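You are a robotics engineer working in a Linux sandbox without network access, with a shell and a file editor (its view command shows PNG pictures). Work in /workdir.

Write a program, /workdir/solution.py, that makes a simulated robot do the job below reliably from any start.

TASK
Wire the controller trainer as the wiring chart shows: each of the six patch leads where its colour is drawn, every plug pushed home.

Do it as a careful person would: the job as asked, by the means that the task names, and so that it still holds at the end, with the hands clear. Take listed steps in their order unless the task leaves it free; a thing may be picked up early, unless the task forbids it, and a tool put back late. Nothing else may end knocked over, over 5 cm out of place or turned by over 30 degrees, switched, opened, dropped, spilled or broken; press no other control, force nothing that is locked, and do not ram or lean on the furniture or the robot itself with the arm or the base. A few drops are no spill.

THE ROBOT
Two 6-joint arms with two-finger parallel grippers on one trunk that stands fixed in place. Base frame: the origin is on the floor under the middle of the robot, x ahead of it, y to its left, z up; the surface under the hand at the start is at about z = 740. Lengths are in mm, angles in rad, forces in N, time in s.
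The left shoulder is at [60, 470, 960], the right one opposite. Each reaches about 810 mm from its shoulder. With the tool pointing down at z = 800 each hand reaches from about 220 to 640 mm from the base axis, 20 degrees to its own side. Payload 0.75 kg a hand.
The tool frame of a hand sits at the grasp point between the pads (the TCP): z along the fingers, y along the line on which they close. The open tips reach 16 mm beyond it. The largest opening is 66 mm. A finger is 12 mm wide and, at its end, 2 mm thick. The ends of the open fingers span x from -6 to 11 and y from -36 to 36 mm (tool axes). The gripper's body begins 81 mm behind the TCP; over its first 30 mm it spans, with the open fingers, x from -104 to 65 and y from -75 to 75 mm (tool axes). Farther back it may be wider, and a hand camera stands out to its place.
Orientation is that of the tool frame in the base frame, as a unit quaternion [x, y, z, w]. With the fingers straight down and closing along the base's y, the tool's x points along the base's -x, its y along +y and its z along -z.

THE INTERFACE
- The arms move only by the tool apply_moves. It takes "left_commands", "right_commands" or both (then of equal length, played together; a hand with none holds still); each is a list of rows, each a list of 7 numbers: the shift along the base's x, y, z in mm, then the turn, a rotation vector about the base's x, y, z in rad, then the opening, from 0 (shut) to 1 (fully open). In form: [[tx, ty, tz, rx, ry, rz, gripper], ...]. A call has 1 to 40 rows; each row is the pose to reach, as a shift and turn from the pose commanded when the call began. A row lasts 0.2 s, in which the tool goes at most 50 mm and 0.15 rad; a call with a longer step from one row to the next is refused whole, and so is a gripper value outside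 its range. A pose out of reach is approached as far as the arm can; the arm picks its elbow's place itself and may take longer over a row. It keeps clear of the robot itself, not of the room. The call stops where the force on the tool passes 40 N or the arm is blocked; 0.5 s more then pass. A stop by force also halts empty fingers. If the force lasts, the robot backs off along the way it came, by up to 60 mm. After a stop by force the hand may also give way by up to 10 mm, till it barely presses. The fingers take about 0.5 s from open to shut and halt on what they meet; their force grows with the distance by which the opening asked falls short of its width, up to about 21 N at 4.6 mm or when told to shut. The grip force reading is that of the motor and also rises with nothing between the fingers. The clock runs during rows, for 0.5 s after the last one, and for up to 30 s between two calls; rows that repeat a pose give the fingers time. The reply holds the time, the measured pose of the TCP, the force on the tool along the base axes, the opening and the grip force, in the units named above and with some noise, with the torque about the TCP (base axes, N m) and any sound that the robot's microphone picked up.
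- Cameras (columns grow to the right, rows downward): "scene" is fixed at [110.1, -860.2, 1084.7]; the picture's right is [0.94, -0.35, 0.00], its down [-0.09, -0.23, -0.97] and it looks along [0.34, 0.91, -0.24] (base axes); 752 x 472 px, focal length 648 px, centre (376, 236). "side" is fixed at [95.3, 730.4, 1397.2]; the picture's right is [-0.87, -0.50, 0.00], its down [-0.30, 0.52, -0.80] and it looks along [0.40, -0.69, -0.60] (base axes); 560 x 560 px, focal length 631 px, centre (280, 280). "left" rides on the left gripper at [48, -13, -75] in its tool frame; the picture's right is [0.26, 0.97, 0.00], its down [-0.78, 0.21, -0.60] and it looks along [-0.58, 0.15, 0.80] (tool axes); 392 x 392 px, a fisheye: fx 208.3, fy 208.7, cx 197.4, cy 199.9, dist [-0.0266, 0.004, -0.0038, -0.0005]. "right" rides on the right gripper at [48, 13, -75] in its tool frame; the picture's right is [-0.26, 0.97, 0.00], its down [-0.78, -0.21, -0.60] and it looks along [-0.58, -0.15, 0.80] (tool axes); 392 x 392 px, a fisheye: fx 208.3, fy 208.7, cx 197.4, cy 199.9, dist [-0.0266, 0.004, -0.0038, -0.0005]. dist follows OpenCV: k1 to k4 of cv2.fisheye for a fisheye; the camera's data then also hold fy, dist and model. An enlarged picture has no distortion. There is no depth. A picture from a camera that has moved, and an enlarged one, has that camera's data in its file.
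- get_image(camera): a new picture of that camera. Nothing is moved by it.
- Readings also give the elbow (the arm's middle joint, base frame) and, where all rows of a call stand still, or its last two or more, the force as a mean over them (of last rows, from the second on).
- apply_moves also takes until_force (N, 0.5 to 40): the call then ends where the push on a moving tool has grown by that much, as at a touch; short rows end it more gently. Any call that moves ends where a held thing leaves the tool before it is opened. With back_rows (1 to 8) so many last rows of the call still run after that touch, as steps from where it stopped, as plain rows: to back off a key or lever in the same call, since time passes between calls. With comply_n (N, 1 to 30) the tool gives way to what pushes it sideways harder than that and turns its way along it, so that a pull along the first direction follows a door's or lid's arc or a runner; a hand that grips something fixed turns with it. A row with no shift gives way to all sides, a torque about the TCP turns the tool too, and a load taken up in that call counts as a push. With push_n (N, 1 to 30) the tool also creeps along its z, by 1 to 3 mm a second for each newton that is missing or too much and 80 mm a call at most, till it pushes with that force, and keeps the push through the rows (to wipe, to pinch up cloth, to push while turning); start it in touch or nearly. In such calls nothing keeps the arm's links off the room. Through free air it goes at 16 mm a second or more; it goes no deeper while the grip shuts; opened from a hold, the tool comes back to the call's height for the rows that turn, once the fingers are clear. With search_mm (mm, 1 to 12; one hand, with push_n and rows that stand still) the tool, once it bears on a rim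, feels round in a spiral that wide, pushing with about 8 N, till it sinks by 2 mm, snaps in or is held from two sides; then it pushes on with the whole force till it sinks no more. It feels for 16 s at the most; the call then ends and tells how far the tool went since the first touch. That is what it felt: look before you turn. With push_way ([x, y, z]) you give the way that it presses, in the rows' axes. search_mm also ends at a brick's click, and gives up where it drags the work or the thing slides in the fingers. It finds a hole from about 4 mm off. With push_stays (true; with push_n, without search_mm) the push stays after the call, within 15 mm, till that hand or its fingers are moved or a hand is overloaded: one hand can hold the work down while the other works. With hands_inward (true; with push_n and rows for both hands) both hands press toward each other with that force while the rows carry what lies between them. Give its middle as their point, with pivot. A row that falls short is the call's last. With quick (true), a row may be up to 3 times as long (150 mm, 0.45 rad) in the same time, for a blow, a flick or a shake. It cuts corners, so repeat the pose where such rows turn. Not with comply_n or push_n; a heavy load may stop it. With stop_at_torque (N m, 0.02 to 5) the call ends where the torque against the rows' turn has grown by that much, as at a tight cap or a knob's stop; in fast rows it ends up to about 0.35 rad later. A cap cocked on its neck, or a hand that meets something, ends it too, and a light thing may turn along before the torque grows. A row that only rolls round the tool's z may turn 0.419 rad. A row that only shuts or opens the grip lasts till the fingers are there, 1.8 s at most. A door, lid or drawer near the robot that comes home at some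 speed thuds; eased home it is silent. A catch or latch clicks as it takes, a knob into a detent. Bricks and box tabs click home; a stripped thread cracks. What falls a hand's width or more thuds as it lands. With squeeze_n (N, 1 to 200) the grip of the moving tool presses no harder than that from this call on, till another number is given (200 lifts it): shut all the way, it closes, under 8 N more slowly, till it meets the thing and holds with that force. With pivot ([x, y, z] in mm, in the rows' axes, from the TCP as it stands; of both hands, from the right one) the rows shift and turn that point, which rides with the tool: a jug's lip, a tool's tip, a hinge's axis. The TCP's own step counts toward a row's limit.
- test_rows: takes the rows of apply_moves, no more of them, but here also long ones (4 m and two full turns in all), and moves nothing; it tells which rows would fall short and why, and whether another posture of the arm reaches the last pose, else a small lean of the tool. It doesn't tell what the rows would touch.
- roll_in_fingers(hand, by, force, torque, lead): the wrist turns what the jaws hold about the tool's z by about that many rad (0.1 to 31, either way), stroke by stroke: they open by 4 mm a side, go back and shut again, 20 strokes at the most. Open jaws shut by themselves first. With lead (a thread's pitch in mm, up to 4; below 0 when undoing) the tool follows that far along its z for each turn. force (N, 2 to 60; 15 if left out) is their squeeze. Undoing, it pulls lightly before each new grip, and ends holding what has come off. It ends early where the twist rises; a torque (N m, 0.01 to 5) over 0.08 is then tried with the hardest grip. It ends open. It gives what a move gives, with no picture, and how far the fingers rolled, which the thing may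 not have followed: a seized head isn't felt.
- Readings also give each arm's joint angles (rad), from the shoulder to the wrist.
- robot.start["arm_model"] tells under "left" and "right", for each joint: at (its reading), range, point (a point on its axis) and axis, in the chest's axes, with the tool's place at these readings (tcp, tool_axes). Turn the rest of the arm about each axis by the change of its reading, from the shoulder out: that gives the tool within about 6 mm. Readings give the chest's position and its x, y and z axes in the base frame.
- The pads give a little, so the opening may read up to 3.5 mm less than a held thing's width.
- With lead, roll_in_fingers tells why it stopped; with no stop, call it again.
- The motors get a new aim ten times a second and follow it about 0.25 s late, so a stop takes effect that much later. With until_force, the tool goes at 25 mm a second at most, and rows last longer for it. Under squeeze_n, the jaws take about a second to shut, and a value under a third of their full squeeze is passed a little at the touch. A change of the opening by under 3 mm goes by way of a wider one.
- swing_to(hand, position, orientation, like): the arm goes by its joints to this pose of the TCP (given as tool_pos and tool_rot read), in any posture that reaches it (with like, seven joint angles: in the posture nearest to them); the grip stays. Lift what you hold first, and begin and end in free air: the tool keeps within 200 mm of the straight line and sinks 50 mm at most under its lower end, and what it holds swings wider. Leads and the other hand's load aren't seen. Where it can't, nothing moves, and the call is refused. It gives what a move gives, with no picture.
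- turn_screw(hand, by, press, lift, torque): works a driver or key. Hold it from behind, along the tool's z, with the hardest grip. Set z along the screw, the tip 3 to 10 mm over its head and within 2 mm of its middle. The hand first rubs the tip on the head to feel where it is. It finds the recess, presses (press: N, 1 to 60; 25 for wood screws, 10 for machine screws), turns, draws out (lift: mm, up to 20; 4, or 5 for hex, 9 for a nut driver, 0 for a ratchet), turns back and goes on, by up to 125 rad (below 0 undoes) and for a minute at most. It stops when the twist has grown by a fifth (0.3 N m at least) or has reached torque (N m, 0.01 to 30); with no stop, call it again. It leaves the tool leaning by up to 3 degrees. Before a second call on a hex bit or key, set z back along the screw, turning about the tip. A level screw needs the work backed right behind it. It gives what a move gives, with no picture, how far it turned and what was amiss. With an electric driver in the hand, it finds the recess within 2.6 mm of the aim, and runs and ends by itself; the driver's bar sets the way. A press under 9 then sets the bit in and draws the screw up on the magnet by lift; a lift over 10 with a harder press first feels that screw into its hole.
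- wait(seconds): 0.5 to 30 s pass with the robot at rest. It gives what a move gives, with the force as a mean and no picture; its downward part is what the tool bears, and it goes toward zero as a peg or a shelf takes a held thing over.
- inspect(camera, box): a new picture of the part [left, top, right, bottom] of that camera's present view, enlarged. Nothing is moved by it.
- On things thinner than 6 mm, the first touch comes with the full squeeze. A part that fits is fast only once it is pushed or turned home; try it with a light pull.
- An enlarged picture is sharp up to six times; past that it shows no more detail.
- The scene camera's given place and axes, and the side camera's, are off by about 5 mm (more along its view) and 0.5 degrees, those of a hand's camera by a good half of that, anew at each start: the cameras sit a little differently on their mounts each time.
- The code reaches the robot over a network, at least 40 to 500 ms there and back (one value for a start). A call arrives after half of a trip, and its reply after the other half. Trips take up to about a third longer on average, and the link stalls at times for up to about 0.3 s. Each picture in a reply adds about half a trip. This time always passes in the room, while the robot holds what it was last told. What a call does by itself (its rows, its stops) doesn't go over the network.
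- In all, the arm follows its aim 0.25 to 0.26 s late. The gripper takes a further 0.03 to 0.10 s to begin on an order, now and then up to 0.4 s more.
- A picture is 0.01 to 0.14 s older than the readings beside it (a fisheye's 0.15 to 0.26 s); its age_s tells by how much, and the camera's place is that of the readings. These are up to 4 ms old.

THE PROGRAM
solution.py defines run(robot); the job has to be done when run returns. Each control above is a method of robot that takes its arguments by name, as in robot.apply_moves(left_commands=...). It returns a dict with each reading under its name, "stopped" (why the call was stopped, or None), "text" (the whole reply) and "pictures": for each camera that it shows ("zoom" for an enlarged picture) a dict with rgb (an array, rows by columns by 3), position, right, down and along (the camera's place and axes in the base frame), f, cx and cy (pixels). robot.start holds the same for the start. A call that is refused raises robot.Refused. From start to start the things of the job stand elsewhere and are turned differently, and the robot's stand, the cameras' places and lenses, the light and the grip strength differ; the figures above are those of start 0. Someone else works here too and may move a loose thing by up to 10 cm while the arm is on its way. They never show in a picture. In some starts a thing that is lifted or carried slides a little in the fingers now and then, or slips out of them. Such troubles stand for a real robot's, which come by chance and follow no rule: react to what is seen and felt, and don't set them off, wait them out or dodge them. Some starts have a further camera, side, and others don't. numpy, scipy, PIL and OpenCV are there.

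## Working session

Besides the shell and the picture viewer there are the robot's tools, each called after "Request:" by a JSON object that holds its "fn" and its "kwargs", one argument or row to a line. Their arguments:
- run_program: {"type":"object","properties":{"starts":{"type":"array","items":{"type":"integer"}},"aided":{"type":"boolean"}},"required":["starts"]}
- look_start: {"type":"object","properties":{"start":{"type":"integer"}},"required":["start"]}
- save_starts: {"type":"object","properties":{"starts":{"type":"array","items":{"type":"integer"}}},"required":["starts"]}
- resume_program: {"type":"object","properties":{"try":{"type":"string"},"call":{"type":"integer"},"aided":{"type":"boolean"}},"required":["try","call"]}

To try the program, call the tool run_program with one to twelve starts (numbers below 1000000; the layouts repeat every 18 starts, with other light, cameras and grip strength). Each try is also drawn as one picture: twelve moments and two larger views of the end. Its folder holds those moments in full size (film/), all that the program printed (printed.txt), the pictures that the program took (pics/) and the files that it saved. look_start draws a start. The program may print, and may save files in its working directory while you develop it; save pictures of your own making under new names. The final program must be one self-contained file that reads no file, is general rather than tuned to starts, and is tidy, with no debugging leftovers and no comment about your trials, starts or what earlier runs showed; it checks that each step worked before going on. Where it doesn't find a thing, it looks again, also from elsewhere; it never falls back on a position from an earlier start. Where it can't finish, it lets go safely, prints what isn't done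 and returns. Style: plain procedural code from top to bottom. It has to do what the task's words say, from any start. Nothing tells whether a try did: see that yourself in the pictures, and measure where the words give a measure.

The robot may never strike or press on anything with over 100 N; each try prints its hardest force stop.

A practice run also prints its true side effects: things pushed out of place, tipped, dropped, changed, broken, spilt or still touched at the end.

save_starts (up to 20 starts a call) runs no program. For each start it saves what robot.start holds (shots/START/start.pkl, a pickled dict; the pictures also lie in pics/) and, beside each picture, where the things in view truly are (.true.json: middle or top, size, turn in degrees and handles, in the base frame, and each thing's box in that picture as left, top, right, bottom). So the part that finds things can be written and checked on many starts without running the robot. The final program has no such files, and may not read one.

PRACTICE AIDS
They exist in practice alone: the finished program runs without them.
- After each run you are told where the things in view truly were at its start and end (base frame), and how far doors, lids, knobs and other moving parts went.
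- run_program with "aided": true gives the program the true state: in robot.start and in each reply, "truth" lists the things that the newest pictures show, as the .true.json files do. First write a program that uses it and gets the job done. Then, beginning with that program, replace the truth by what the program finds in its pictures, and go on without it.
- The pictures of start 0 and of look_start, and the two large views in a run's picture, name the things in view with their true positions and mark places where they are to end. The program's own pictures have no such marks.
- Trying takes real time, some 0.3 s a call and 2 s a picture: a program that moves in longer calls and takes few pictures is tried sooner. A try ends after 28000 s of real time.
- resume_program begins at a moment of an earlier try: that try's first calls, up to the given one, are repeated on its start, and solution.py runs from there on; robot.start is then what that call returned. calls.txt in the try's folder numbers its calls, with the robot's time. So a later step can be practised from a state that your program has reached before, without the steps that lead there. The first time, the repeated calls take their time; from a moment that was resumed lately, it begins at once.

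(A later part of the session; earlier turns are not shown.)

```bash
cd /workdir/dev; cat p1.py
```

```text
"""Wires the controller trainer with six patch leads, as its wiring chart shows."""
import functools
import itertools
from typing import NamedTuple

import cv2
import numpy as np
from scipy.optimize import least_squares, linear_sum_assignment
from scipy.spatial import KDTree
from scipy.spatial.transform import Rotation

UP = np.array([0.0, 0.0, 1.0])
FLAT = np.array([1.0, 1.0, 0.0])
SIDE = {"left": 1, "right": -1}
OTHER = {"left": "right", "right": "left"}
OPENING = 66.0

JOINT_LOW = np.array([-1.9, -1.7, 0.45, -2.95, 0.2, -2.95])
JOINT_HIGH = np.array([1.9, 1.17, 3.0, 2.95, 2.13, 2.95])
FRICTION = np.array([0.002, 0.015, 0.005, 0.002, 0.002, 0.002])  # lag of each joint behind its aim
UPPER_ARM, ELBOW_BEND, FOREARM, HAND_LENGTH = 305.85, 0.196, 300.0, 199.7
FINGER = ((-3, 9, 2.5, 16), (-9, 14, 7, -2), (-14, 18, 12, -18), (-19, 23, 17, -35), (-28, 31, 21, -58),
          (-22, 22, 21, -75))  # sections: least x, greatest x, thickness, z

TABLE_Z, TRAINER_HEIGHT = 740.0, 50.0
TRAINER_MIDDLE, TRAINER_HALF = np.array([6.5, 0, -25]), np.array([94.5, 134, 25])
RING = 9.0
# Sockets in the panel's frame: the far row from left to right, then the near row.
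SOCKETS = np.array([[x, (2.5 - column) * 42, 0] for x in (46.0, -46.0) for column in range(6)])
CHART_SCALE, CHART_LEAN = 1.03, np.radians(60)
CHART_MIDDLE, CHART_HALF = np.array([-14, 0, -10]), np.array([158, 218, 14])  # the sheet, from its drawing

PLUG = np.array([(0, 0.7), (2, 1.6), (13.99, 1.6), (14, 5.2), (15, 6.05), (44, 6.05), (47, 3.8), (57, 2.6)])  # radius by length
WOOD = (0.14, -0.24, 2.4)  # tints of the table
# The leads against the wood: red less green, blue less green, least and greatest lightness.
COLOURS = {"red": (0.75, 0.13, -0.6, 0.3), "blue": (-0.52, 0.72, -0.6, 0.3), "yellow": (0.05, -0.82, -0.5, 0.4),
           "black": (-0.11, 0.15, -2, -0.3), "white": (-0.12, 0.15, 0.08, 2), "green": (-0.78, -0.23, -0.6, 0.3)}
PAD, GRIP_AT = np.array([0.4, 0, 11]), 35  # where the pads grip: in the tool frame, and from the plug's tip
READY_ANGLE = np.radians(51)  # between the fingers and the pin
READY_ANGLES = READY_ANGLE + np.radians([-15, -10, -5, 0, 5, 11])
GRASP_GAP, RELEASE_GAP = 26.0, 23.0
SLACK = 235  # how far from its seated plug a lead's other end can lie undisturbed
STEP = 1.5  # mm for each pixel of a top view
TIME_LIMIT = 2000

state = {}
#DEBUG
def log(*a, **k):
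    if state.get('logger'): state['logger'](*a, **k)
#END


# ---------------------------------------------------------------- geometry

def length(v):
    return np.sqrt(np.square(v).sum(-1))


def unit(v):
    return np.asarray(v, float) / (length(v)[..., None] + 1e-12)


def turn(vector):
    return cv2.Rodrigues(np.array(vector, float))[0]


def turn_of(matrix):
    return Rotation.from_matrix(matrix).as_rotvec()


def turn_onto(a, b):
    """The least turn that takes direction a to direction b."""
    normal = np.cross(a, b)
    return turn(unit(normal) * np.arctan2(length(normal), a @ b))


def about_z(a):
    c, s = np.cos(a), np.sin(a)
    return np.array([[c, -s, 0], [s, c, 0], [0, 0, 1]])


def about_y(a):
    c, s = np.cos(a), np.sin(a)
    return np.array([[c, 0, s], [0, 1, 0], [-s, 0, c]])


def wrap(a):
    return (a + np.pi) % (2 * np.pi) - np.pi


def heading(v):
    return np.arctan2(v[1], v[0])


def box_distance(points, half):
    outside = np.abs(points) - half
    return length(np.maximum(outside, 0)) + np.minimum(outside.max(-1), 0)


# ---------------------------------------------------------------- the arms

def shoulder(hand):
    return np.array([60.0, 470.0 * SIDE[hand], 960.0])


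def arm_links(hand, q):
    """Elbow, wrist and tool axes at these joint angles."""
    s = -SIDE[hand]
    waist = about_z(s * q[0])
    elbow = shoulder(hand) + UPPER_ARM * (waist @ about_y(q[1] + ELBOW_BEND))[:, 2]
    forearm = waist @ about_y(q[1] + q[2])
    axes = forearm @ about_z(s * q[3]) @ about_y(q[4]) @ about_z(s * q[5])
    return elbow, elbow + FOREARM * forearm[:, 2], axes


def forward(hand, q):
    _, wrist, axes = arm_links(hand, q)
    return wrist + HAND_LENGTH * axes[:, 2], axes


def inverse(hand, place, axes, like=None):
    """Joint angles for a tool pose, or as near as the arm reaches: with the wrist bent forward, or nearest to like."""
    s = -SIDE[hand]
    w = place - HAND_LENGTH * axes[:, 2] - shoulder(hand)
    d = np.clip(length(w), 60, UPPER_ARM + FOREARM - 0.1)
    lift = np.arccos((UPPER_ARM ** 2 + d * d - FOREARM ** 2) / (2 * UPPER_ARM * d))
    bend = np.arccos((UPPER_ARM ** 2 + FOREARM ** 2 - d * d) / (2 * UPPER_ARM * FOREARM))
    q = [s * heading(w), np.arctan2(np.hypot(w[0], w[1]), w[2]) - lift - ELBOW_BEND, np.pi - bend + ELBOW_BEND]
    m = (about_z(s * q[0]) @ about_y(q[1] + q[2])).T @ axes
    wrist = np.array([s * np.arctan2(m[1, 2], m[0, 2]), np.arccos(np.clip(m[2, 2], -1, 1)),
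                      s * np.arctan2(m[2, 1], -m[2, 0])])
    if like is not None:
        options = [like[3:] + wrap(w - like[3:]) for w in (wrist, wrist * [1, -1, 1] + [np.pi, 0, np.pi])]
        wrist = min(options, key=lambda w: np.abs(w - like[3:]).sum())
    return np.r_[q, wrist]


def joint_room(q):
    """How far these joint angles stay inside the range in which the arm works well."""
    return np.minimum(q - JOINT_LOW, JOINT_HIGH - q).min()


def read_pose(hand):
    reading = state["reading"]
    return np.array(reading[hand + "_tool_pos"]), Rotation.from_quat(reading[hand + "_tool_rot"]).as_matrix()


def read_joints(hand):
    return inverse(hand, *read_pose(hand), np.delete(state["reading"][hand + "_joint angles"], 2))


def joints(hand):
    """The joint angles as they truly are, by the calibration."""
    return read_joints(hand) + state["offsets"][hand][:6]


def pose(hand):
    return forward(hand, joints(hand))


def width(hand):
    return state["reading"][hand + "_gripper_width"]


# ---------------------------------------------------------------- keeping clear

@functools.cache
def hand_points(hand, gap):
    """Points on the outside of the hand, in its tool frame. The first four are the fingertips."""
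    fingers = [(x, side * (gap / 2 + thick), z) for x0, x1, thick, z in FINGER for x in (x0, x1) for side in (1, -1)]
    rail = itertools.product((-23, 20), np.arange(-75, 76, 15), (-77, -110))
    bracket = [(x, y, z) for x, z in ((-103, -93), (-118, -123), (-66, -112), (-40, -105)) for y in (-21, 0, 21)]
    lens = [(x, y - 13 * SIDE[hand], z) for x, z in ((63, -83), (56, -70), (40, -75), (54, -95)) for y in (-13, 0, 13)]
    wrist = itertools.product((-35, 35), (-35, 35), (-140, -200))
    return np.array([*fingers, *rail, *bracket, *lens, *wrist], float)


def free_space(points):
    """Distance of points from the trainer, its seated plugs, the chart and the robot's own stand."""
    middle, axes = state["panel"]
    local = (points - middle) @ axes
    plugs = box_distance(local - SOCKETS[list(state["seated"]), None], [0, 0, 48]) - 6
    shoulders = [length((points - shoulder(hand)) * FLAT) - 100 for hand in SIDE]
    middle, axes, half = state["chart"]
    return np.min([box_distance(local - TRAINER_MIDDLE, TRAINER_HALF), *plugs, box_distance((points - middle) @ axes, half),
                   box_distance(points - [-25, 0, 735], [200, 900, 100]), *shoulders], axis=0)


def table_z():
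    return state["panel"][0][2] - TRAINER_HEIGHT


def arm_points(hand, q, gap):
    """Points on the hand and along the forearm at these joint angles."""
    elbow, wrist, axes = arm_links(hand, q)
    return wrist + (hand_points(hand, gap) + HAND_LENGTH * UP) @ axes.T, np.linspace(wrist, elbow, 8)[:4]


def clearance(hand, q, gap, skip=0):
    """How far the arm stays from everything known, leaving out the first points of the hand."""
    points, forearm = arm_points(hand, q, gap)
    return min(free_space(points[skip:]).min(), points[skip:, 2].min() - table_z(), free_space(forearm).min() - 40)


def among_arches(hand, q, gap):
    """How deep the hand reaches into the room where the cables of seated plugs may arch."""
    middle, axes = state["panel"]
    local = (arm_points(hand, q, gap)[0] - middle) @ axes
    return max([0] + [55 - box_distance(local - SOCKETS[socket], [0, 0, 75]).min() for socket in state["seated"]])


def plan_path(hand, goal, gap, height=0.0):
    """Joint angles that lead up to a clear height, across and down to the goal; None if there are none."""
    start = joints(hand)
    (p0, a0), (p1, a1) = forward(hand, start), forward(hand, goal)
    untilted = [turn_onto(a[:, 2], -UP) @ a for a in (a0, a1)]
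    spin = wrap(heading(untilted[1][:, 0]) - heading(untilted[0][:, 0]))
    room = min(0, joint_room(start), joint_room(goal)) - 0.06
    needed = min(25, clearance(hand, start, gap) - 2, clearance(hand, goal, gap) - 2)
    brush = max(among_arches(hand, start, gap), among_arches(hand, goal, gap)) + 5
    routes = (0, 0), (0, 70), (50, 0), (0, 130), (110, 0)
    for depth, (rise, bow), dip, lap in itertools.product((brush, np.inf), routes, (0, 0.6, 2.5), (0, -np.sign(spin))):
        top = max(height, min(p0[2], p1[2])) + rise
        q0, q1 = p0 + UP * max(0, top - p0[2]), p1 + UP * max(0, top - p1[2])
        angle = spin + 2 * np.pi * lap
        steps = int(max((length(q1 - q0) + bow) / 30, abs(angle) / 0.12, length(a1[:, 2] - a0[:, 2]) / 0.1)) + 2
        poses = [(p, a0) for p in np.linspace(p0, q0, int((q0[2] - p0[2]) / 25) + 2)[1:]]
        for t in np.linspace(0, 1, steps)[1:]:
            way = unit((1 - t) * a0[:, 2] + t * a1[:, 2] - dip * np.sin(np.pi * t) * UP)
            poses.append((q0 + t * (q1 - q0) - [bow * np.sin(np.pi * t), 0, 0],
                          turn_onto(-UP, way) @ about_z(t * angle) @ untilted[0]))
        poses += [(p, a1) for p in np.linspace(q1, p1, int((q1[2] - p1[2]) / 25) + 2)[1:]]
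        path = [start]
        for place, axes in poses:
            q = inverse(hand, place, axes, path[-1])
            if (joint_room(np.r_[q[:2], max(q[2], 1), q[3:]]) < room or clearance(hand, q, gap) < needed
                    or among_arches(hand, q, gap) > depth):
                break
            if q[2] < JOINT_LOW[2] + room:
                reach = UPPER_ARM + FOREARM - 7
                wrist = place - HAND_LENGTH * axes[:, 2] - shoulder(hand)
                q = inverse(hand, place - unit(wrist) * (length(wrist) - reach), axes, path[-1])
            path.append(q)
        else:
            if np.abs(path[-1] - goal).max() < 0.3:
                return np.array(path[1:-1] + [goal])
    return None


# ---------------------------------------------------------------- moving

def send(hand, aims, **options):
    """Plays tool poses, counted from the pose that is read; tells whether all of them ran."""
    base = read_pose(hand)
    for first in range(0, len(aims), 40):
        part = aims[first:first + 40]
        rows = [np.r_[place - base[0], turn_of(axes @ base[1].T), state["gap"][hand] / OPENING].tolist()
                for place, axes in part]
        state["reading"] = state["robot"].apply_moves(**{hand + "_commands": rows}, **options)
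        state["snapped"] |= "snap" in state["reading"].get("heard", "")
        if state["reading"]["stopped"]:
            state["stirred"] |= not options
            return False
        base = part[-1]
    return True


def follow(hand, path, **options):
    """Runs through joint angles. Each joint is led by its friction, and let off at the end."""
    path = np.vstack([joints(hand), path]) - state["offsets"][hand][:6]
    led = path[1:] + FRICTION * np.clip(np.diff(path, axis=0) / 0.0005, -1, 1)
    corners = [path[0], *led, led[-1], led[-1], led[-1], path[-1]]
    aims = []
    for a, b in zip(corners, corners[1:]):
        for steps in itertools.count(1):
            poses = [forward(hand, q) for q in np.linspace(a, b, steps + 1)]
            if all(length(p[0] - n[0]) < 45 and length(turn_of(p[1] @ n[1].T)) < 0.145 for p, n in zip(poses, poses[1:])):
                break
        aims += poses[1:]
    return send(hand, aims, **options)


def glide(hand, place, axes=None, step=15.0, **options):
    """Moves the tool along a straight line."""
    p0, a0 = pose(hand)
    swing = np.zeros(3) if axes is None else turn_of(axes @ a0.T)
    path = [joints(hand)]
    for t in np.linspace(0, 1, int(length(place - p0) / step) + 2)[1:]:
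        path.append(inverse(hand, p0 + t * (place - p0), turn(t * swing) @ a0, path[-1]))
    return follow(hand, path[1:], **options)


def travel(hand, goal, height=0.0):
    """Takes the arm through free air to these joint angles; tells whether it got there."""
    for _ in range(3):
        path = plan_path(hand, goal, state["gap"][hand], height)
        if path is None:
            place, axes = pose(hand)
            if place[2] < table_z() + 200:
                glide(hand, place * FLAT + UP * (table_z() + 210), step=30)
            path = np.linspace(joints(hand), goal, 30)[1:]
            path = [inverse(hand, p + UP * max(0, 25 - clearance(hand, q, OPENING)), a, q)
                    for q in path[:-1] for p, a in [forward(hand, q)]] + [goal]
            state['note'].append('joint path')
        follow(hand, path)
        (place, axes), (wanted, wanted_axes) = pose(hand), forward(hand, goal)
        if length(place - wanted) < 30 and length(turn_of(axes @ wanted_axes.T)) < 0.15:
            return True
    return False


def set_gap(hand, gap):
    state["gap"][hand] = gap
    send(hand, [read_pose(hand)] * 2)


def park(hand):
    """Takes a hand out of the way, high up before its own shoulder."""
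    goal = inverse(hand, shoulder(hand) + [270, -20 * SIDE[hand], 60], about_y(np.pi))
    if length(pose(hand)[0] - forward(hand, goal)[0]) > 40:
        travel(hand, goal, table_z() + 220)


# ---------------------------------------------------------------- pictures

def mount(hand, shift):
    """Place and axes (as columns: right, down, along) of a hand's camera in its tool frame."""
    swing = about_z(np.radians(-15 * SIDE[hand]))
    return swing @ [50.0, 0, -75] + shift, swing @ about_y(-0.6435) @ about_z(np.pi / 2)


def camera_pose(hand, read, offsets):
    place, axes = forward(hand, read + offsets[:6])
    eye, camera = mount(hand, offsets[6:])
    return place + axes @ eye, axes @ camera


def look(hand, points):
    """An enlarged picture from the hand's camera that just takes in these points."""
    place, axes = camera_pose(hand, read_joints(hand), state["offsets"][hand])
    centre, focus, size = state["lens"][hand]
    d = unit((points - place) @ axes)
    pixels = centre + focus * np.minimum(np.arccos(d[:, 2:]), 0.75) * unit(d[:, :2])
    half = np.clip(np.ptp(pixels, axis=0).max() / 2, size / 12, size / 3.6)
    middle = np.clip((pixels.min(0) + pixels.max(0)) / 2, half + size / 9, size - half - size / 9)
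    picture = state["robot"].inspect(camera=hand, box=[int(v) for v in np.r_[middle - half, middle + half]])
    picture = picture["pictures"]["zoom"]
    return dict(hand=hand, read=read_joints(hand), gap=width(hand), place=place, axes=axes, rgb=picture["rgb"],
                f=picture["f"], centre=np.array([picture["cx"], picture["cy"]]))


def around(point, radius):
    """Points on a level circle."""
    angles = np.arange(8) * np.pi / 4
    return point + radius * np.c_[np.cos(angles), np.sin(angles), 0 * angles]


def view_poses(hand, target, distance, slants=(0, 0.25, 0.5, 0.75)):
    """Joint angles from which the hand's camera looks down on a point, the handiest first."""
    eye, camera = mount(hand, 0)
    sight = camera @ unit([0, -0.22, 1])
    away = unit((target - shoulder(hand)) * FLAT)
    now, options = joints(hand), []
    for slant, spin in itertools.product(slants, np.arange(16) * np.pi / 8):
        line = np.sin(slant) * away - np.cos(slant) * UP
        axes = turn(line * spin) @ turn_onto(sight, line)
        q = inverse(hand, target - distance * line - axes @ eye, axes)
        if joint_room(q) > 0.1 and clearance(hand, q, OPENING) > 60:
            options.append((8 * slant + np.abs(q - now) @ [1, 1, 1, 0.5, 0.5, 0.5], q))
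    return [q for _, q in sorted(options, key=lambda option: option[0])]


def project(view, points):
    p = (points - view["place"]) @ view["axes"]
    return view["centre"] + view["f"] * p[..., :2] / np.maximum(p[..., 2:], 1e-3)


def rays(view, pixels):
    flat = (pixels - view["centre"]) / view["f"]
    return unit(np.concatenate([flat, np.ones_like(flat[..., :1])], -1) @ view["axes"].T)


def sample(image, pixels):
    """Image values at a two-dimensional array of pixel places."""
    p = np.clip(pixels - 0.5, -5, 5000).astype(np.float32)
    return cv2.remap(image, p[..., 0], p[..., 1], cv2.INTER_LINEAR)
```

```bash
cd /workdir/dev; cat p2.py p3.py p4.py
```

```text
from p1 import *
#CUT


def outline_mask(view, solids):
    """A mask of the picture: 0 where one of these convex solids, given by its corners, lies."""
    mask = np.ones(view["rgb"].shape[:2], np.uint8)
    for corners in solids:
        hull = cv2.convexHull(np.clip(project(view, np.array(corners, float)), -9000, 9000).astype(np.int32))
        cv2.fillConvexPoly(mask, hull, 0)
    return mask


def in_sight(view, margin=0.025):
    """A mask of the picture: 1 where the hand's own fingers do not hide the room."""
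    eye, camera = mount(view["hand"], state["offsets"][view["hand"]][6:])
    solids = [[(x, side * (view["gap"] / 2 + y), z) for x0, x1, thick, z in part for x in (x0, x1) for y in (0, thick)]
              for side in (1, -1) for part in (FINGER[:4], FINGER[3:])]
    solids.append(list(itertools.product((-25, 22), (-60, 60), (-72, -78))))
    mask = outline_mask(dict(view, place=eye, axes=camera), solids)
    return (cv2.distanceTransform(mask, cv2.DIST_L2, 3) > margin * view["f"]).astype(np.float32)


def flatten(view, middle, axes, half, step, shown=1):
    """A plane as seen square on, with a mask of what is in sight. Rows run along its x, columns along its y."""
    x, y = (step * np.arange(-int(h / step), int(h / step) + 1) for h in half)
    pixels = project(view, middle + x[:, None, None] * axes[:, 0] + y[None, :, None] * axes[:, 1])
    shrink = step * view["f"] / length(middle - view["place"])
    image = cv2.GaussianBlur(view["rgb"].astype(np.float32), (0, 0), max(0.3, 0.35 * shrink))
    return sample(image, pixels), (sample(in_sight(view) * shown, pixels) > 0.99).astype(np.float32)


def edges_along(values):
    """For each row of samples: where it changes most, as a fraction of the row, and by how much."""
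    rows = np.arange(len(values))
    k = np.clip(values.argmax(1), 1, values.shape[1] - 2)
    before, peak, after = values[rows, k - 1], values[rows, k], values[rows, k + 1]
    shift = np.clip(0.5 * (before - after) / np.minimum(before - 2 * peak + after, -1e-9), -1, 1)
    return (k + shift + 1) / (values.shape[1] + 1), peak


# ---------------------------------------------------------------- the trainer

def contrast(image, mask):
    """Local light and dark of a flattened picture, whatever the exposure."""
    grey = np.log(image.mean(-1) + 8)
    around = cv2.GaussianBlur(grey * mask, (0, 0), 5) / (cv2.GaussianBlur(mask, (0, 0), 5) + 1e-6)
    return cv2.GaussianBlur(np.tanh(3 * (grey - around)) * mask, (0, 0), 0.8)


def drawn_panel():
    """The trainer's top as it is known before it has been seen: light fields with dark rings."""
    x, y = np.meshgrid(np.arange(-100, 101, 2.0), np.arange(-134, 135, 2.0), indexing="ij")
    image = np.where((np.abs(x) > 31) & (np.abs(x) < 86) & (np.abs(y) < 125), 200, 130)
    image[(np.abs(x) > 58) & (np.abs(x) < 83) & (np.abs(y) < 120)] = 140
    for socket in SOCKETS:
        image[np.hypot(x - socket[0], y - socket[1]) < RING] = 55
    return contrast(image[..., None].astype(np.float32), np.ones(x.shape, np.float32))


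def match_panel(view, middle, axes, reach, swing):
    """Slides and turns the panel's pattern over the picture, near a pose; gives the best pose."""
    pattern = state["pattern"]
    half = np.array(pattern.shape) - 1.0 + reach
    best = (-np.inf, middle, axes)
    for angle in np.arange(-swing, swing + 0.01, 0.04):
        turned = axes @ about_z(angle)
        image, mask = flatten(view, middle, turned, half, 2)
        covered = cv2.matchTemplate(mask, pattern ** 2, cv2.TM_CCORR) + 0.1 * (pattern ** 2).sum()
        scores = cv2.matchTemplate(contrast(image, mask), pattern, cv2.TM_CCORR) / covered ** 0.75
        if scores.max() > best[0]:
            shift = 2 * (np.array(np.unravel_index(scores.argmax(), scores.shape)) - np.array(scores.shape) // 2)
            best = (scores.max(), middle + turned[:, :2] @ shift, turned)
    return best[1:]


def likeness(view, middle, axes):
    """How well the picture agrees with the panel's pattern at this pose, from -1 to 1."""
    image, mask = flatten(view, middle, axes, np.array(state["pattern"].shape) - 1.0, 2)
    seen, pattern = contrast(image, mask), state["pattern"] * mask
    return (seen * pattern).sum() / np.sqrt((seen ** 2).sum() * (pattern ** 2).sum() + 1e-6)


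def fit_rings(view, middle, axes, reaches=(6, 4, 2.5, 2), stiff=0.02):
    """Refines the panel's pose on the rims of its rings; also gives the share of each rim that fits."""
    outward = np.tile([about_z(a)[:, 0] for a in np.arange(32) * np.pi / 16], (12, 1))
    centres = np.repeat(SOCKETS, 32, 0)
    grey = cv2.GaussianBlur(view["rgb"].astype(np.float32).mean(-1), (0, 0), 0.7)
    mask = in_sight(view)
    pivot = SOCKETS[np.argmin(length((middle + SOCKETS @ axes.T - view["place"]) @ view["axes"][:, :2]))]

    def moved(x):
        turned = turn(x[3:] / 100) @ axes
        return middle + axes @ pivot - turned @ pivot + x[:3], turned

    def misfit(x, index, directions, weight):
        m, a = moved(x)
        eye, d = (view["place"] - m) @ a, directions @ a
        return np.r_[weight * (length(eye - d * eye[2] / d[:, 2:] - centres[index]) - RING), stiff * x * np.repeat([0.2, 1], 3)]

    x = np.zeros(6)
    for reach in reaches:
        m, a = moved(x)
        radii = np.r_[RING + np.linspace(-reach, reach, 21), RING - 3, RING + 2.5]
        pixels = project(view, m + (centres[:, None] + radii[:, None] * outward[:, None]) @ a.T)
        values = sample(grey, pixels) + 5
        where, _ = edges_along(values[:, 2:21] - values[:, :19])
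        dark, light = np.minimum(values[:, 21], values[:, :11].min(1)), values[:, [20, 22]].max(1)
        index = np.flatnonzero((sample(mask, pixels).min(1) > 0.99) & (light > 1.5 * dark))
        span = (pixels[:, 20] - pixels[:, 0])[index]
        rim = index, rays(view, pixels[index, 0] + where[index, None] * span), np.minimum(1, length(span) / (3 * reach))
        x = least_squares(misfit, x, args=rim, loss="cauchy", f_scale=reach / 8).x
    return (*moved(x), np.bincount(index[np.abs(misfit(x, *rim)[:-6]) < 0.4] // 32, minlength=12) / 32)


def locate_panel(view, middle, axes, reach, swing):
    """The panel's pose in a picture, with the share of each ring's rim that fits and its likeness."""
    middle, axes, _ = fit_rings(view, *match_panel(view, middle, axes, reach, swing), reaches=(6, 4))
    options = []
    for columns in (0, -1, 1, -2, 2):
        found = fit_rings(view, middle + 42 * columns * axes[:, 1], axes, reaches=(3, 2))
        options.append((*found, likeness(view, *found[:2])))
    return max(options, key=lambda option: option[3] + 0.05 * option[2].sum())


def calibrate(sightings):
    """Finds the joints' offsets, the cameras' places on the hands and the trainer's pose from rings that were seen."""
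    spread = np.tile([0.015, 0.008, 0.008, 0.04, 0.025, 0.025, 3, 3, 3], 2)

    def unpack(x):
        offsets = dict(zip(SIDE, (x[4:] * spread).reshape(2, 9)))
        return offsets, (x[:3] + UP * (TABLE_Z + TRAINER_HEIGHT), about_z(x[3] / 100))

    def misfit(x):
        offsets, (middle, axes) = unpack(x)
        errors = [x[4:], x[2:3] / 4]
        for hand, read, sockets, directions in sightings:
            eye, camera = camera_pose(hand, read, offsets[hand])
            errors.append(np.cross(middle + SOCKETS[sockets] @ axes.T - eye, directions @ camera.T).ravel() / 0.8)
        return np.concatenate(errors)

    middle, axes = state["panel"]
    guess = np.r_[middle[:2], 0, 100 * heading(axes[:, 0]), np.zeros(18)]
    state["offsets"], state["panel"] = unpack(least_squares(misfit, guess, loss="soft_l1", f_scale=2).x)
    state['rms']=np.sqrt(np.mean(misfit(least_squares(misfit, guess, loss="soft_l1", f_scale=2).x)[19:]**2))*.8


def sight_trainer(hand, q, middle, axes, reach, swing, rings):
    """Looks at the trainer from these joint angles; gives the picture and what it shows, if so many rings are in it."""
    if not travel(hand, q, table_z() + 160):
        return None
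    view = look(hand, around(middle, 130 + reach))
    middle, axes, shares, alike = locate_panel(view, middle, axes, reach + 10, swing)
    state['views'].append((view, middle, axes, shares, alike))
    sockets = np.flatnonzero(shares > 0.6)
    return (view, middle, axes, sockets) if alike > 0.7 and len(sockets) >= rings and axes[2, 2] > 0.98 else None


def find_trainer():
    """Finds the trainer, learns its look and calibrates both arms on it; tells whether that worked."""
    state["pattern"] = drawn_panel()
    level = TABLE_Z + TRAINER_HEIGHT
    places = [("right", 440, -20), ("right", 440, -170), ("left", 440, 110), ("left", 420, 270), ("right", 420, -330)]
    while places:
        hand, x, y = places.pop(0)
        park(OTHER[hand])
        target = np.array([x, y, level])
        options = view_poses(hand, target, 370)
        found = options and sight_trainer(hand, options[0], target, np.eye(3), 170, 0.52, 6)
        for q in (view_poses(hand, found[1], 320)[:5] if found else []):
            if len(found[3]) < 12:
                found = sight_trainer(hand, q, found[1], found[2], 60, 0.08, 12) or found
        if found and len(found[3]) == 12:
            break
    else:
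        return False
    state["panel"] = found[1] * FLAT + level * UP, about_z(heading(found[2][:, 0]))
    sightings, flats = [], []
    for hand in (hand, OTHER[hand]):
        park(OTHER[hand])
        visited = [joints(hand)]
        for distance, slant in ((300, 0.25), (250, 0.5), (260, 0), (230, 0.75), (280, 0.25), (240, 0.5), (0, 0)):
            if found:
                view, middle, axes, sockets = found
                directions = unit(middle + SOCKETS[sockets] @ axes.T - view["place"]) @ view["axes"]
                sightings.append((view["hand"], view["read"], sockets, directions))
                calibrate(sightings)
                flats.append(flatten(view, middle, axes, np.array(state["pattern"].shape) - 1.0, 2))
                state["pattern"] = sum(contrast(*flat) for flat in flats) / np.maximum(sum(m for _, m in flats), 1)
            options = distance and view_poses(hand, state["panel"][0], distance, (slant, slant + 0.25))
            found = None
            if options:
                visited.append(max(options, key=lambda q: min(np.abs(q - v).sum() for v in visited)))
                found = sight_trainer(hand, visited[-1], *state["panel"], 45, 0.08, 6)
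        if sum(sighting[0] == hand for sighting in sightings) < 3:
            return False
    state['sightings']=sightings
    return True


def begin(robot):
    level = TABLE_Z + TRAINER_HEIGHT
    state.clear()
    state.update(robot=robot, reading=robot.start, gap={hand: OPENING for hand in SIDE},
                 offsets={hand: np.zeros(9) for hand in SIDE}, seated={}, wood={}, loose={}, tried=[], failed=[],
                 cables=np.zeros((1, 3)), stirred=False, snapped=False, unsure=set(), views=[], note=[],
                 panel=(np.array([450.0, 0, level]), np.eye(3)),
                 chart=(np.array([800.0, 0, 800]), np.eye(3), np.array([160.0, 350, 250])))
    state["lens"] = {hand: ([picture["cx"], picture["cy"]], picture["f"], len(picture["rgb"]))
                     for hand, picture in robot.start.get("pictures", {}).items()}
from p2 import *
#CUT


# ---------------------------------------------------------------- seeing plugs

def tints(rgb):
    """Red against green, blue against green and lightness, as logarithms."""
    log = np.log(rgb + np.float32(10))
    return np.stack([log[..., 0] - log[..., 1], log[..., 2] - log[..., 1], 0.5 * log.mean(-1)], -1)


def box_corners(middle, axes, half):
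    return middle + np.array(list(itertools.product(*zip(-half, half)))) @ axes.T


def top_view(view, middle, radius):
    """The level plane through a point from above: tints against the wood, and masks of what shows of it.

    The first mask takes in the trainer's walls, before which a plug may lean; the second leaves them out.
    """
    panel, axes = state["panel"]
    solids = [box_corners(panel + axes @ (SOCKETS[socket] + 22 * UP), axes, np.array([7, 7, 24]))
              for socket in state["seated"]]
    on_table = middle[2] < panel[2] - 20
    trainer = box_corners(panel + axes @ TRAINER_MIDDLE, axes, TRAINER_HALF + 1) if on_table else solids[:0]
    if on_table:
        solids += [trainer[1::2], box_corners(*state["chart"])]
    image, mask = flatten(view, middle, np.eye(3), (radius, radius), STEP, outline_mask(view, solids))
    plane = flatten(view, middle, np.eye(3), (radius, radius), STEP, outline_mask(view, solids + [trainer]))[1] if on_table else mask
    image = tints(image)
    if on_table and plane.mean() > 0.3:
        state["wood"].setdefault(view["hand"], []).append(np.median(image[plane > 0], axis=0))
    image -= np.median(state["wood"].get(view["hand"], [WOOD]), axis=0)
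    light = np.where(plane > 0, image[..., 2], np.median(image[plane > 0, 2]) if plane.any() else 0)
    image[..., 2] -= cv2.medianBlur(np.clip(128 + 128 * light, 0, 255).astype(np.uint8), 45) / 128 - 1
    return image, mask, plane


def share_of(colour, image):
    """How much each pixel looks like a lead of this colour, from 0 to 1."""
    tint, (least, greatest) = np.float32(COLOURS[colour][:2]), COLOURS[colour][2:]
    chroma, light = image[..., :2], image[..., 2]
    amount = np.clip(chroma @ tint / (tint @ tint), 0, 2)
    stray = length(chroma - amount[..., None] * tint) / (0.12 + 0.15 * length(tint))
    return np.minimum(amount, 1) * np.exp(-stray ** 2) * np.clip(1 + np.minimum(light - least, greatest - light) / 0.12, 0, 1)


def note_cables(view, middle, radius):
    """Brings the list of spots on the table where a lead shows up to date, for the part that is in this picture."""
    middle = middle * FLAT + UP * (table_z() + 3)
    image, _, plane = top_view(view, middle, radius)
    shares = np.array([share_of(colour, image) for colour in COLOURS])
    marked = (shares.max(0) > 0.75) * plane
    cells = np.argwhere(marked * cv2.blur(marked, (3, 3)) > 0.4)
    old = state["cables"]
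    hidden = sample(plane, (old[None, :, 1::-1] - middle[1::-1]) / STEP + len(plane) / 2)[0] < 0.5
    new = np.c_[middle[:2] + STEP * (cells - len(plane) // 2), shares.argmax(0)[tuple(cells.T)]]
    state["cables"] = np.vstack([old[hidden], new])


def plug_pattern(angle):
    """Weights that add up to 1 over a lying plug, and to less over a cable or a broad patch of its colour."""
    x, y = np.meshgrid(*[STEP * np.arange(-28, 29)] * 2, indexing="ij")
    s, across = 30 - x * np.cos(angle) - y * np.sin(angle), np.abs(y * np.cos(angle) - x * np.sin(angle))
    parts = ((0.45, 15, 44, 0, 3), (0.45, 15, 44, 3, 5.3), (0.2, 46, 62, 0, 2), (-0.6, 2, 11.5, 2.5, 8),
             (-0.2, 2, 11.5, 0, 2.5), (-0.8, 12, 44, 8.5, 12), (-0.3, 50, 62, 5, 9))
    masks = [(weight, (s0 <= s) & (s <= s1) & (a0 <= across) & (across < a1)) for weight, s0, s1, a0, a1 in parts]
    return sum(weight * mask / mask.sum() for weight, mask in masks).astype(np.float32) / 1.1


def spot_plugs(view, colour, middle, radius):
    """Likely plugs of a colour that lie level about a point: their score, tip and pin direction, the best first."""
    image, mask, plane = top_view(view, middle, radius)
    share, mask = share_of(colour, image), plane if colour == "black" else mask
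    angles = np.arange(36) * np.pi / 18
    scores = np.array([cv2.filter2D(share * mask, -1, np.maximum(pattern, 0))
                       + cv2.filter2D(np.maximum(share * mask, 0.2 - mask), -1, np.minimum(pattern, 0))
                       for pattern in map(plug_pattern, angles)])
    best, found = scores.max(0), []
    while best.max() > 0.25 and len(found) < 4:
        row, column = np.unravel_index(best.argmax(), best.shape)
        pin = about_z(angles[scores[:, row, column].argmax()])[:, 0]
        place = middle + STEP * np.array([row - len(best) // 2, column - len(best) // 2, 0])
        found.append((best.max(), place + 30 * pin, pin))
        ends = [(int(column + k * pin[1] / STEP), int(row + k * pin[0] / STEP)) for k in (-22, 18)]
        cv2.line(best, *ends, 0, int(18 / STEP))
    return found


def plug_outline(tip, pin, eye, last):
    """Points on a plug's outline as seen from an eye, up to a distance from its tip, and their outward directions."""
    side = unit(np.cross(pin, eye - tip))
    front = np.cross(side, pin)
    s = np.r_[3:12, 16:44, 44.8, 45.5, 46.2, 49:57]
    s = s[s < last, None]
    radius = np.interp(s, *PLUG.T)
    slope = np.interp(s + 0.5, *PLUG.T) - np.interp(s - 0.5, *PLUG.T)
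    arc = np.radians(np.r_[-60:61:8])[:, None]
    points = [tip - s * pin + radius * side, tip - s * pin - radius * side,
              tip - 14 * pin + 5.2 * (np.sin(arc) * side + np.cos(arc) * front), tip + np.c_[[-0.4, 0, 0.4]] * side]
    return np.vstack(points), unit(np.vstack([slope * pin + side, slope * pin - side, np.tile(pin, (len(arc) + 3, 1))]))


def fit_plug(view, tip, pin, last=57, reaches=(4, 2, 1, 0.7), firm=(0.03, 0.05)):
    """Fits a plug's outline to the picture, holding its distance and its pitch as firmly as told.

    Gives the share of the outline that fits, the tip and the pin's direction.
    """
    if "tints" not in view:
        rgb = view["rgb"].astype(np.float32) + 20
        view.update(tints=cv2.GaussianBlur(tints(rgb) * np.float32([1, 1, 2.5]), (0, 0), 0.9), mask=in_sight(view, 0.005))
    eye = view["place"]
    sight = unit(tip - 25 * pin - eye)
    side = unit(np.cross(pin, sight))
    frame = np.array([side, np.cross(sight, side), sight])
    hold = np.array([0.01, 0.01, firm[0], 0.01, firm[1]])

    def moved(x):
        way = unit(pin + (x[3] * side + x[4] * np.cross(side, pin)) / 25)
        return tip - 25 * pin + x[:3] @ frame + 25 * way, way

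    def errors(x, edges, normals):
        return ((project(view, plug_outline(*moved(x), eye, last)[0]) - edges) * normals).sum(1)

    x = np.zeros(5)
    for reach in reaches:
        points, outward = plug_outline(*moved(x), eye, last)
        offsets = np.linspace(-1, 1, int(12 * reach) + 5)
        pixels = project(view, points[:, None] + reach * offsets[:, None] * outward[:, None])
        values = sample(view["tints"], pixels)
        where, strength = edges_along(length(values[:, 2:] - values[:, :-2]) * np.exp(-0.5 * offsets[1:-1] ** 2))
        span = pixels[:, -1] - pixels[:, 0]
        seen = sample(view["mask"], pixels).min(1) > 0.99
        edges = pixels[:, 0] + where[:, None] * span, 2 * reach * span / (length(span)[:, None] ** 2 + 1e-6)
        weight = np.clip(strength / 0.045, 0, 1) * seen
        error = errors(x, *edges)
        slopes = np.transpose([(errors(x + step, *edges) - error) / 0.01 for step in 0.01 * np.eye(5)])
        change = np.zeros(5)
        for scale in reach / np.array([2, 3, 4, 6, 6, 6]):
            trust = slopes.T * weight ** 2 / (1 + ((error + slopes @ change) / scale) ** 2)
            change = -np.linalg.solve(trust @ slopes + np.diag(hold ** 2), trust @ error + hold ** 2 * x)
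        x = x + change
    fits = (np.abs(errors(x, *edges)) < 0.25) & (weight > 0.4)
    sides = fits[:-19].sum() / max(seen[:-19].sum(), 0.5 * len(seen[:-19]))
    return (0.6 * sides + 0.4 * fits[-19:].mean(), *moved(x))
from p3 import *
#CUT


# ---------------------------------------------------------------- the chart

def locate_chart(view):
    """The pose of the panel's drawing on the chart, or None. The drawing is a little larger than the panel."""
    shrunk = dict(view, place=view["place"] / CHART_SCALE)
    panel = state["panel"][0]
    poses = [match_panel(shrunk, np.array([x, panel[1], table_z() + 146]) / CHART_SCALE,
                         about_z(yaw) @ about_y(-CHART_LEAN), (20, 170), 0)
             for x in panel[0] + np.arange(170, 400, 14) for yaw in np.arange(-0.4, 0.41, 0.1)]
    poses = [fit_rings(shrunk, *found)[:2] for found in sorted(poses, key=lambda found: -likeness(shrunk, *found))[:3]]
    middle, axes = max(poses, key=lambda found: likeness(shrunk, *found))
    state['note'].append(('chart',round(likeness(shrunk, middle, axes),2),(middle*CHART_SCALE).round(),np.degrees([heading(-axes[:,2]),np.arccos(axes[2,2])]).round()))
    return (middle * CHART_SCALE, axes) if likeness(shrunk, middle, axes) > 0.5 else None


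def read_dots(view, middle, axes):
    """The tints of the drawn sockets that are in sight, against the drawing as a whole."""
    image, mask = flatten(view, middle, axes * CHART_SCALE, (90, 130), 1)
    image = tints(image)
    image -= np.median(image[mask > 0], axis=0) + [-COLOURS["white"][0], -COLOURS["white"][1], 0]
    spots = [np.s_[int(x) + 87:int(x) + 94, int(y) + 127:int(y) + 134] for x, y, _ in SOCKETS]
    return {socket: np.median(image[spot], axis=(0, 1)) for socket, spot in enumerate(spots) if mask[spot].all()}


def pair_dots(dots):
    """The two sockets of each colour, or None if the dots' colours are not clear."""
    shares = np.array([share_of(colour, np.array([dots[socket] for socket in sorted(dots)])) for colour in COLOURS])
    ends, sockets = linear_sum_assignment(np.repeat(shares, 2, axis=0), maximize=True)
    state['note'].append(shares[ends // 2, sockets].round(2))
    if shares[ends // 2, sockets].min() < 0.35:
        return None
    return dict(zip(COLOURS, np.sort(sockets.reshape(-1, 2)).tolist()))


def read_chart(hand):
    """Finds the chart and reads which sockets each colour joins; None if it can't be read."""
    target, dots = state["panel"][0] * FLAT + [260, 0, table_z() + 130], {}
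    for attempt in range(8):
        park(OTHER[hand])
        options = view_poses(hand, target, 330, (0.9, 1.05, 1.2))
        if options and travel(hand, options[attempt // 2 * 3 % len(options)], table_z() + 200):
            view = look(hand, around(target, 250))
            found = locate_chart(view)
            if found:
                target, axes = found
                state["chart"] = target + axes @ CHART_MIDDLE, axes, CHART_HALF
                dots.update(read_dots(view, target, axes))
                wiring = len(dots) == len(SOCKETS) and pair_dots(dots)
                if wiring:
                    return wiring
        hand = OTHER[hand]
    return None
```

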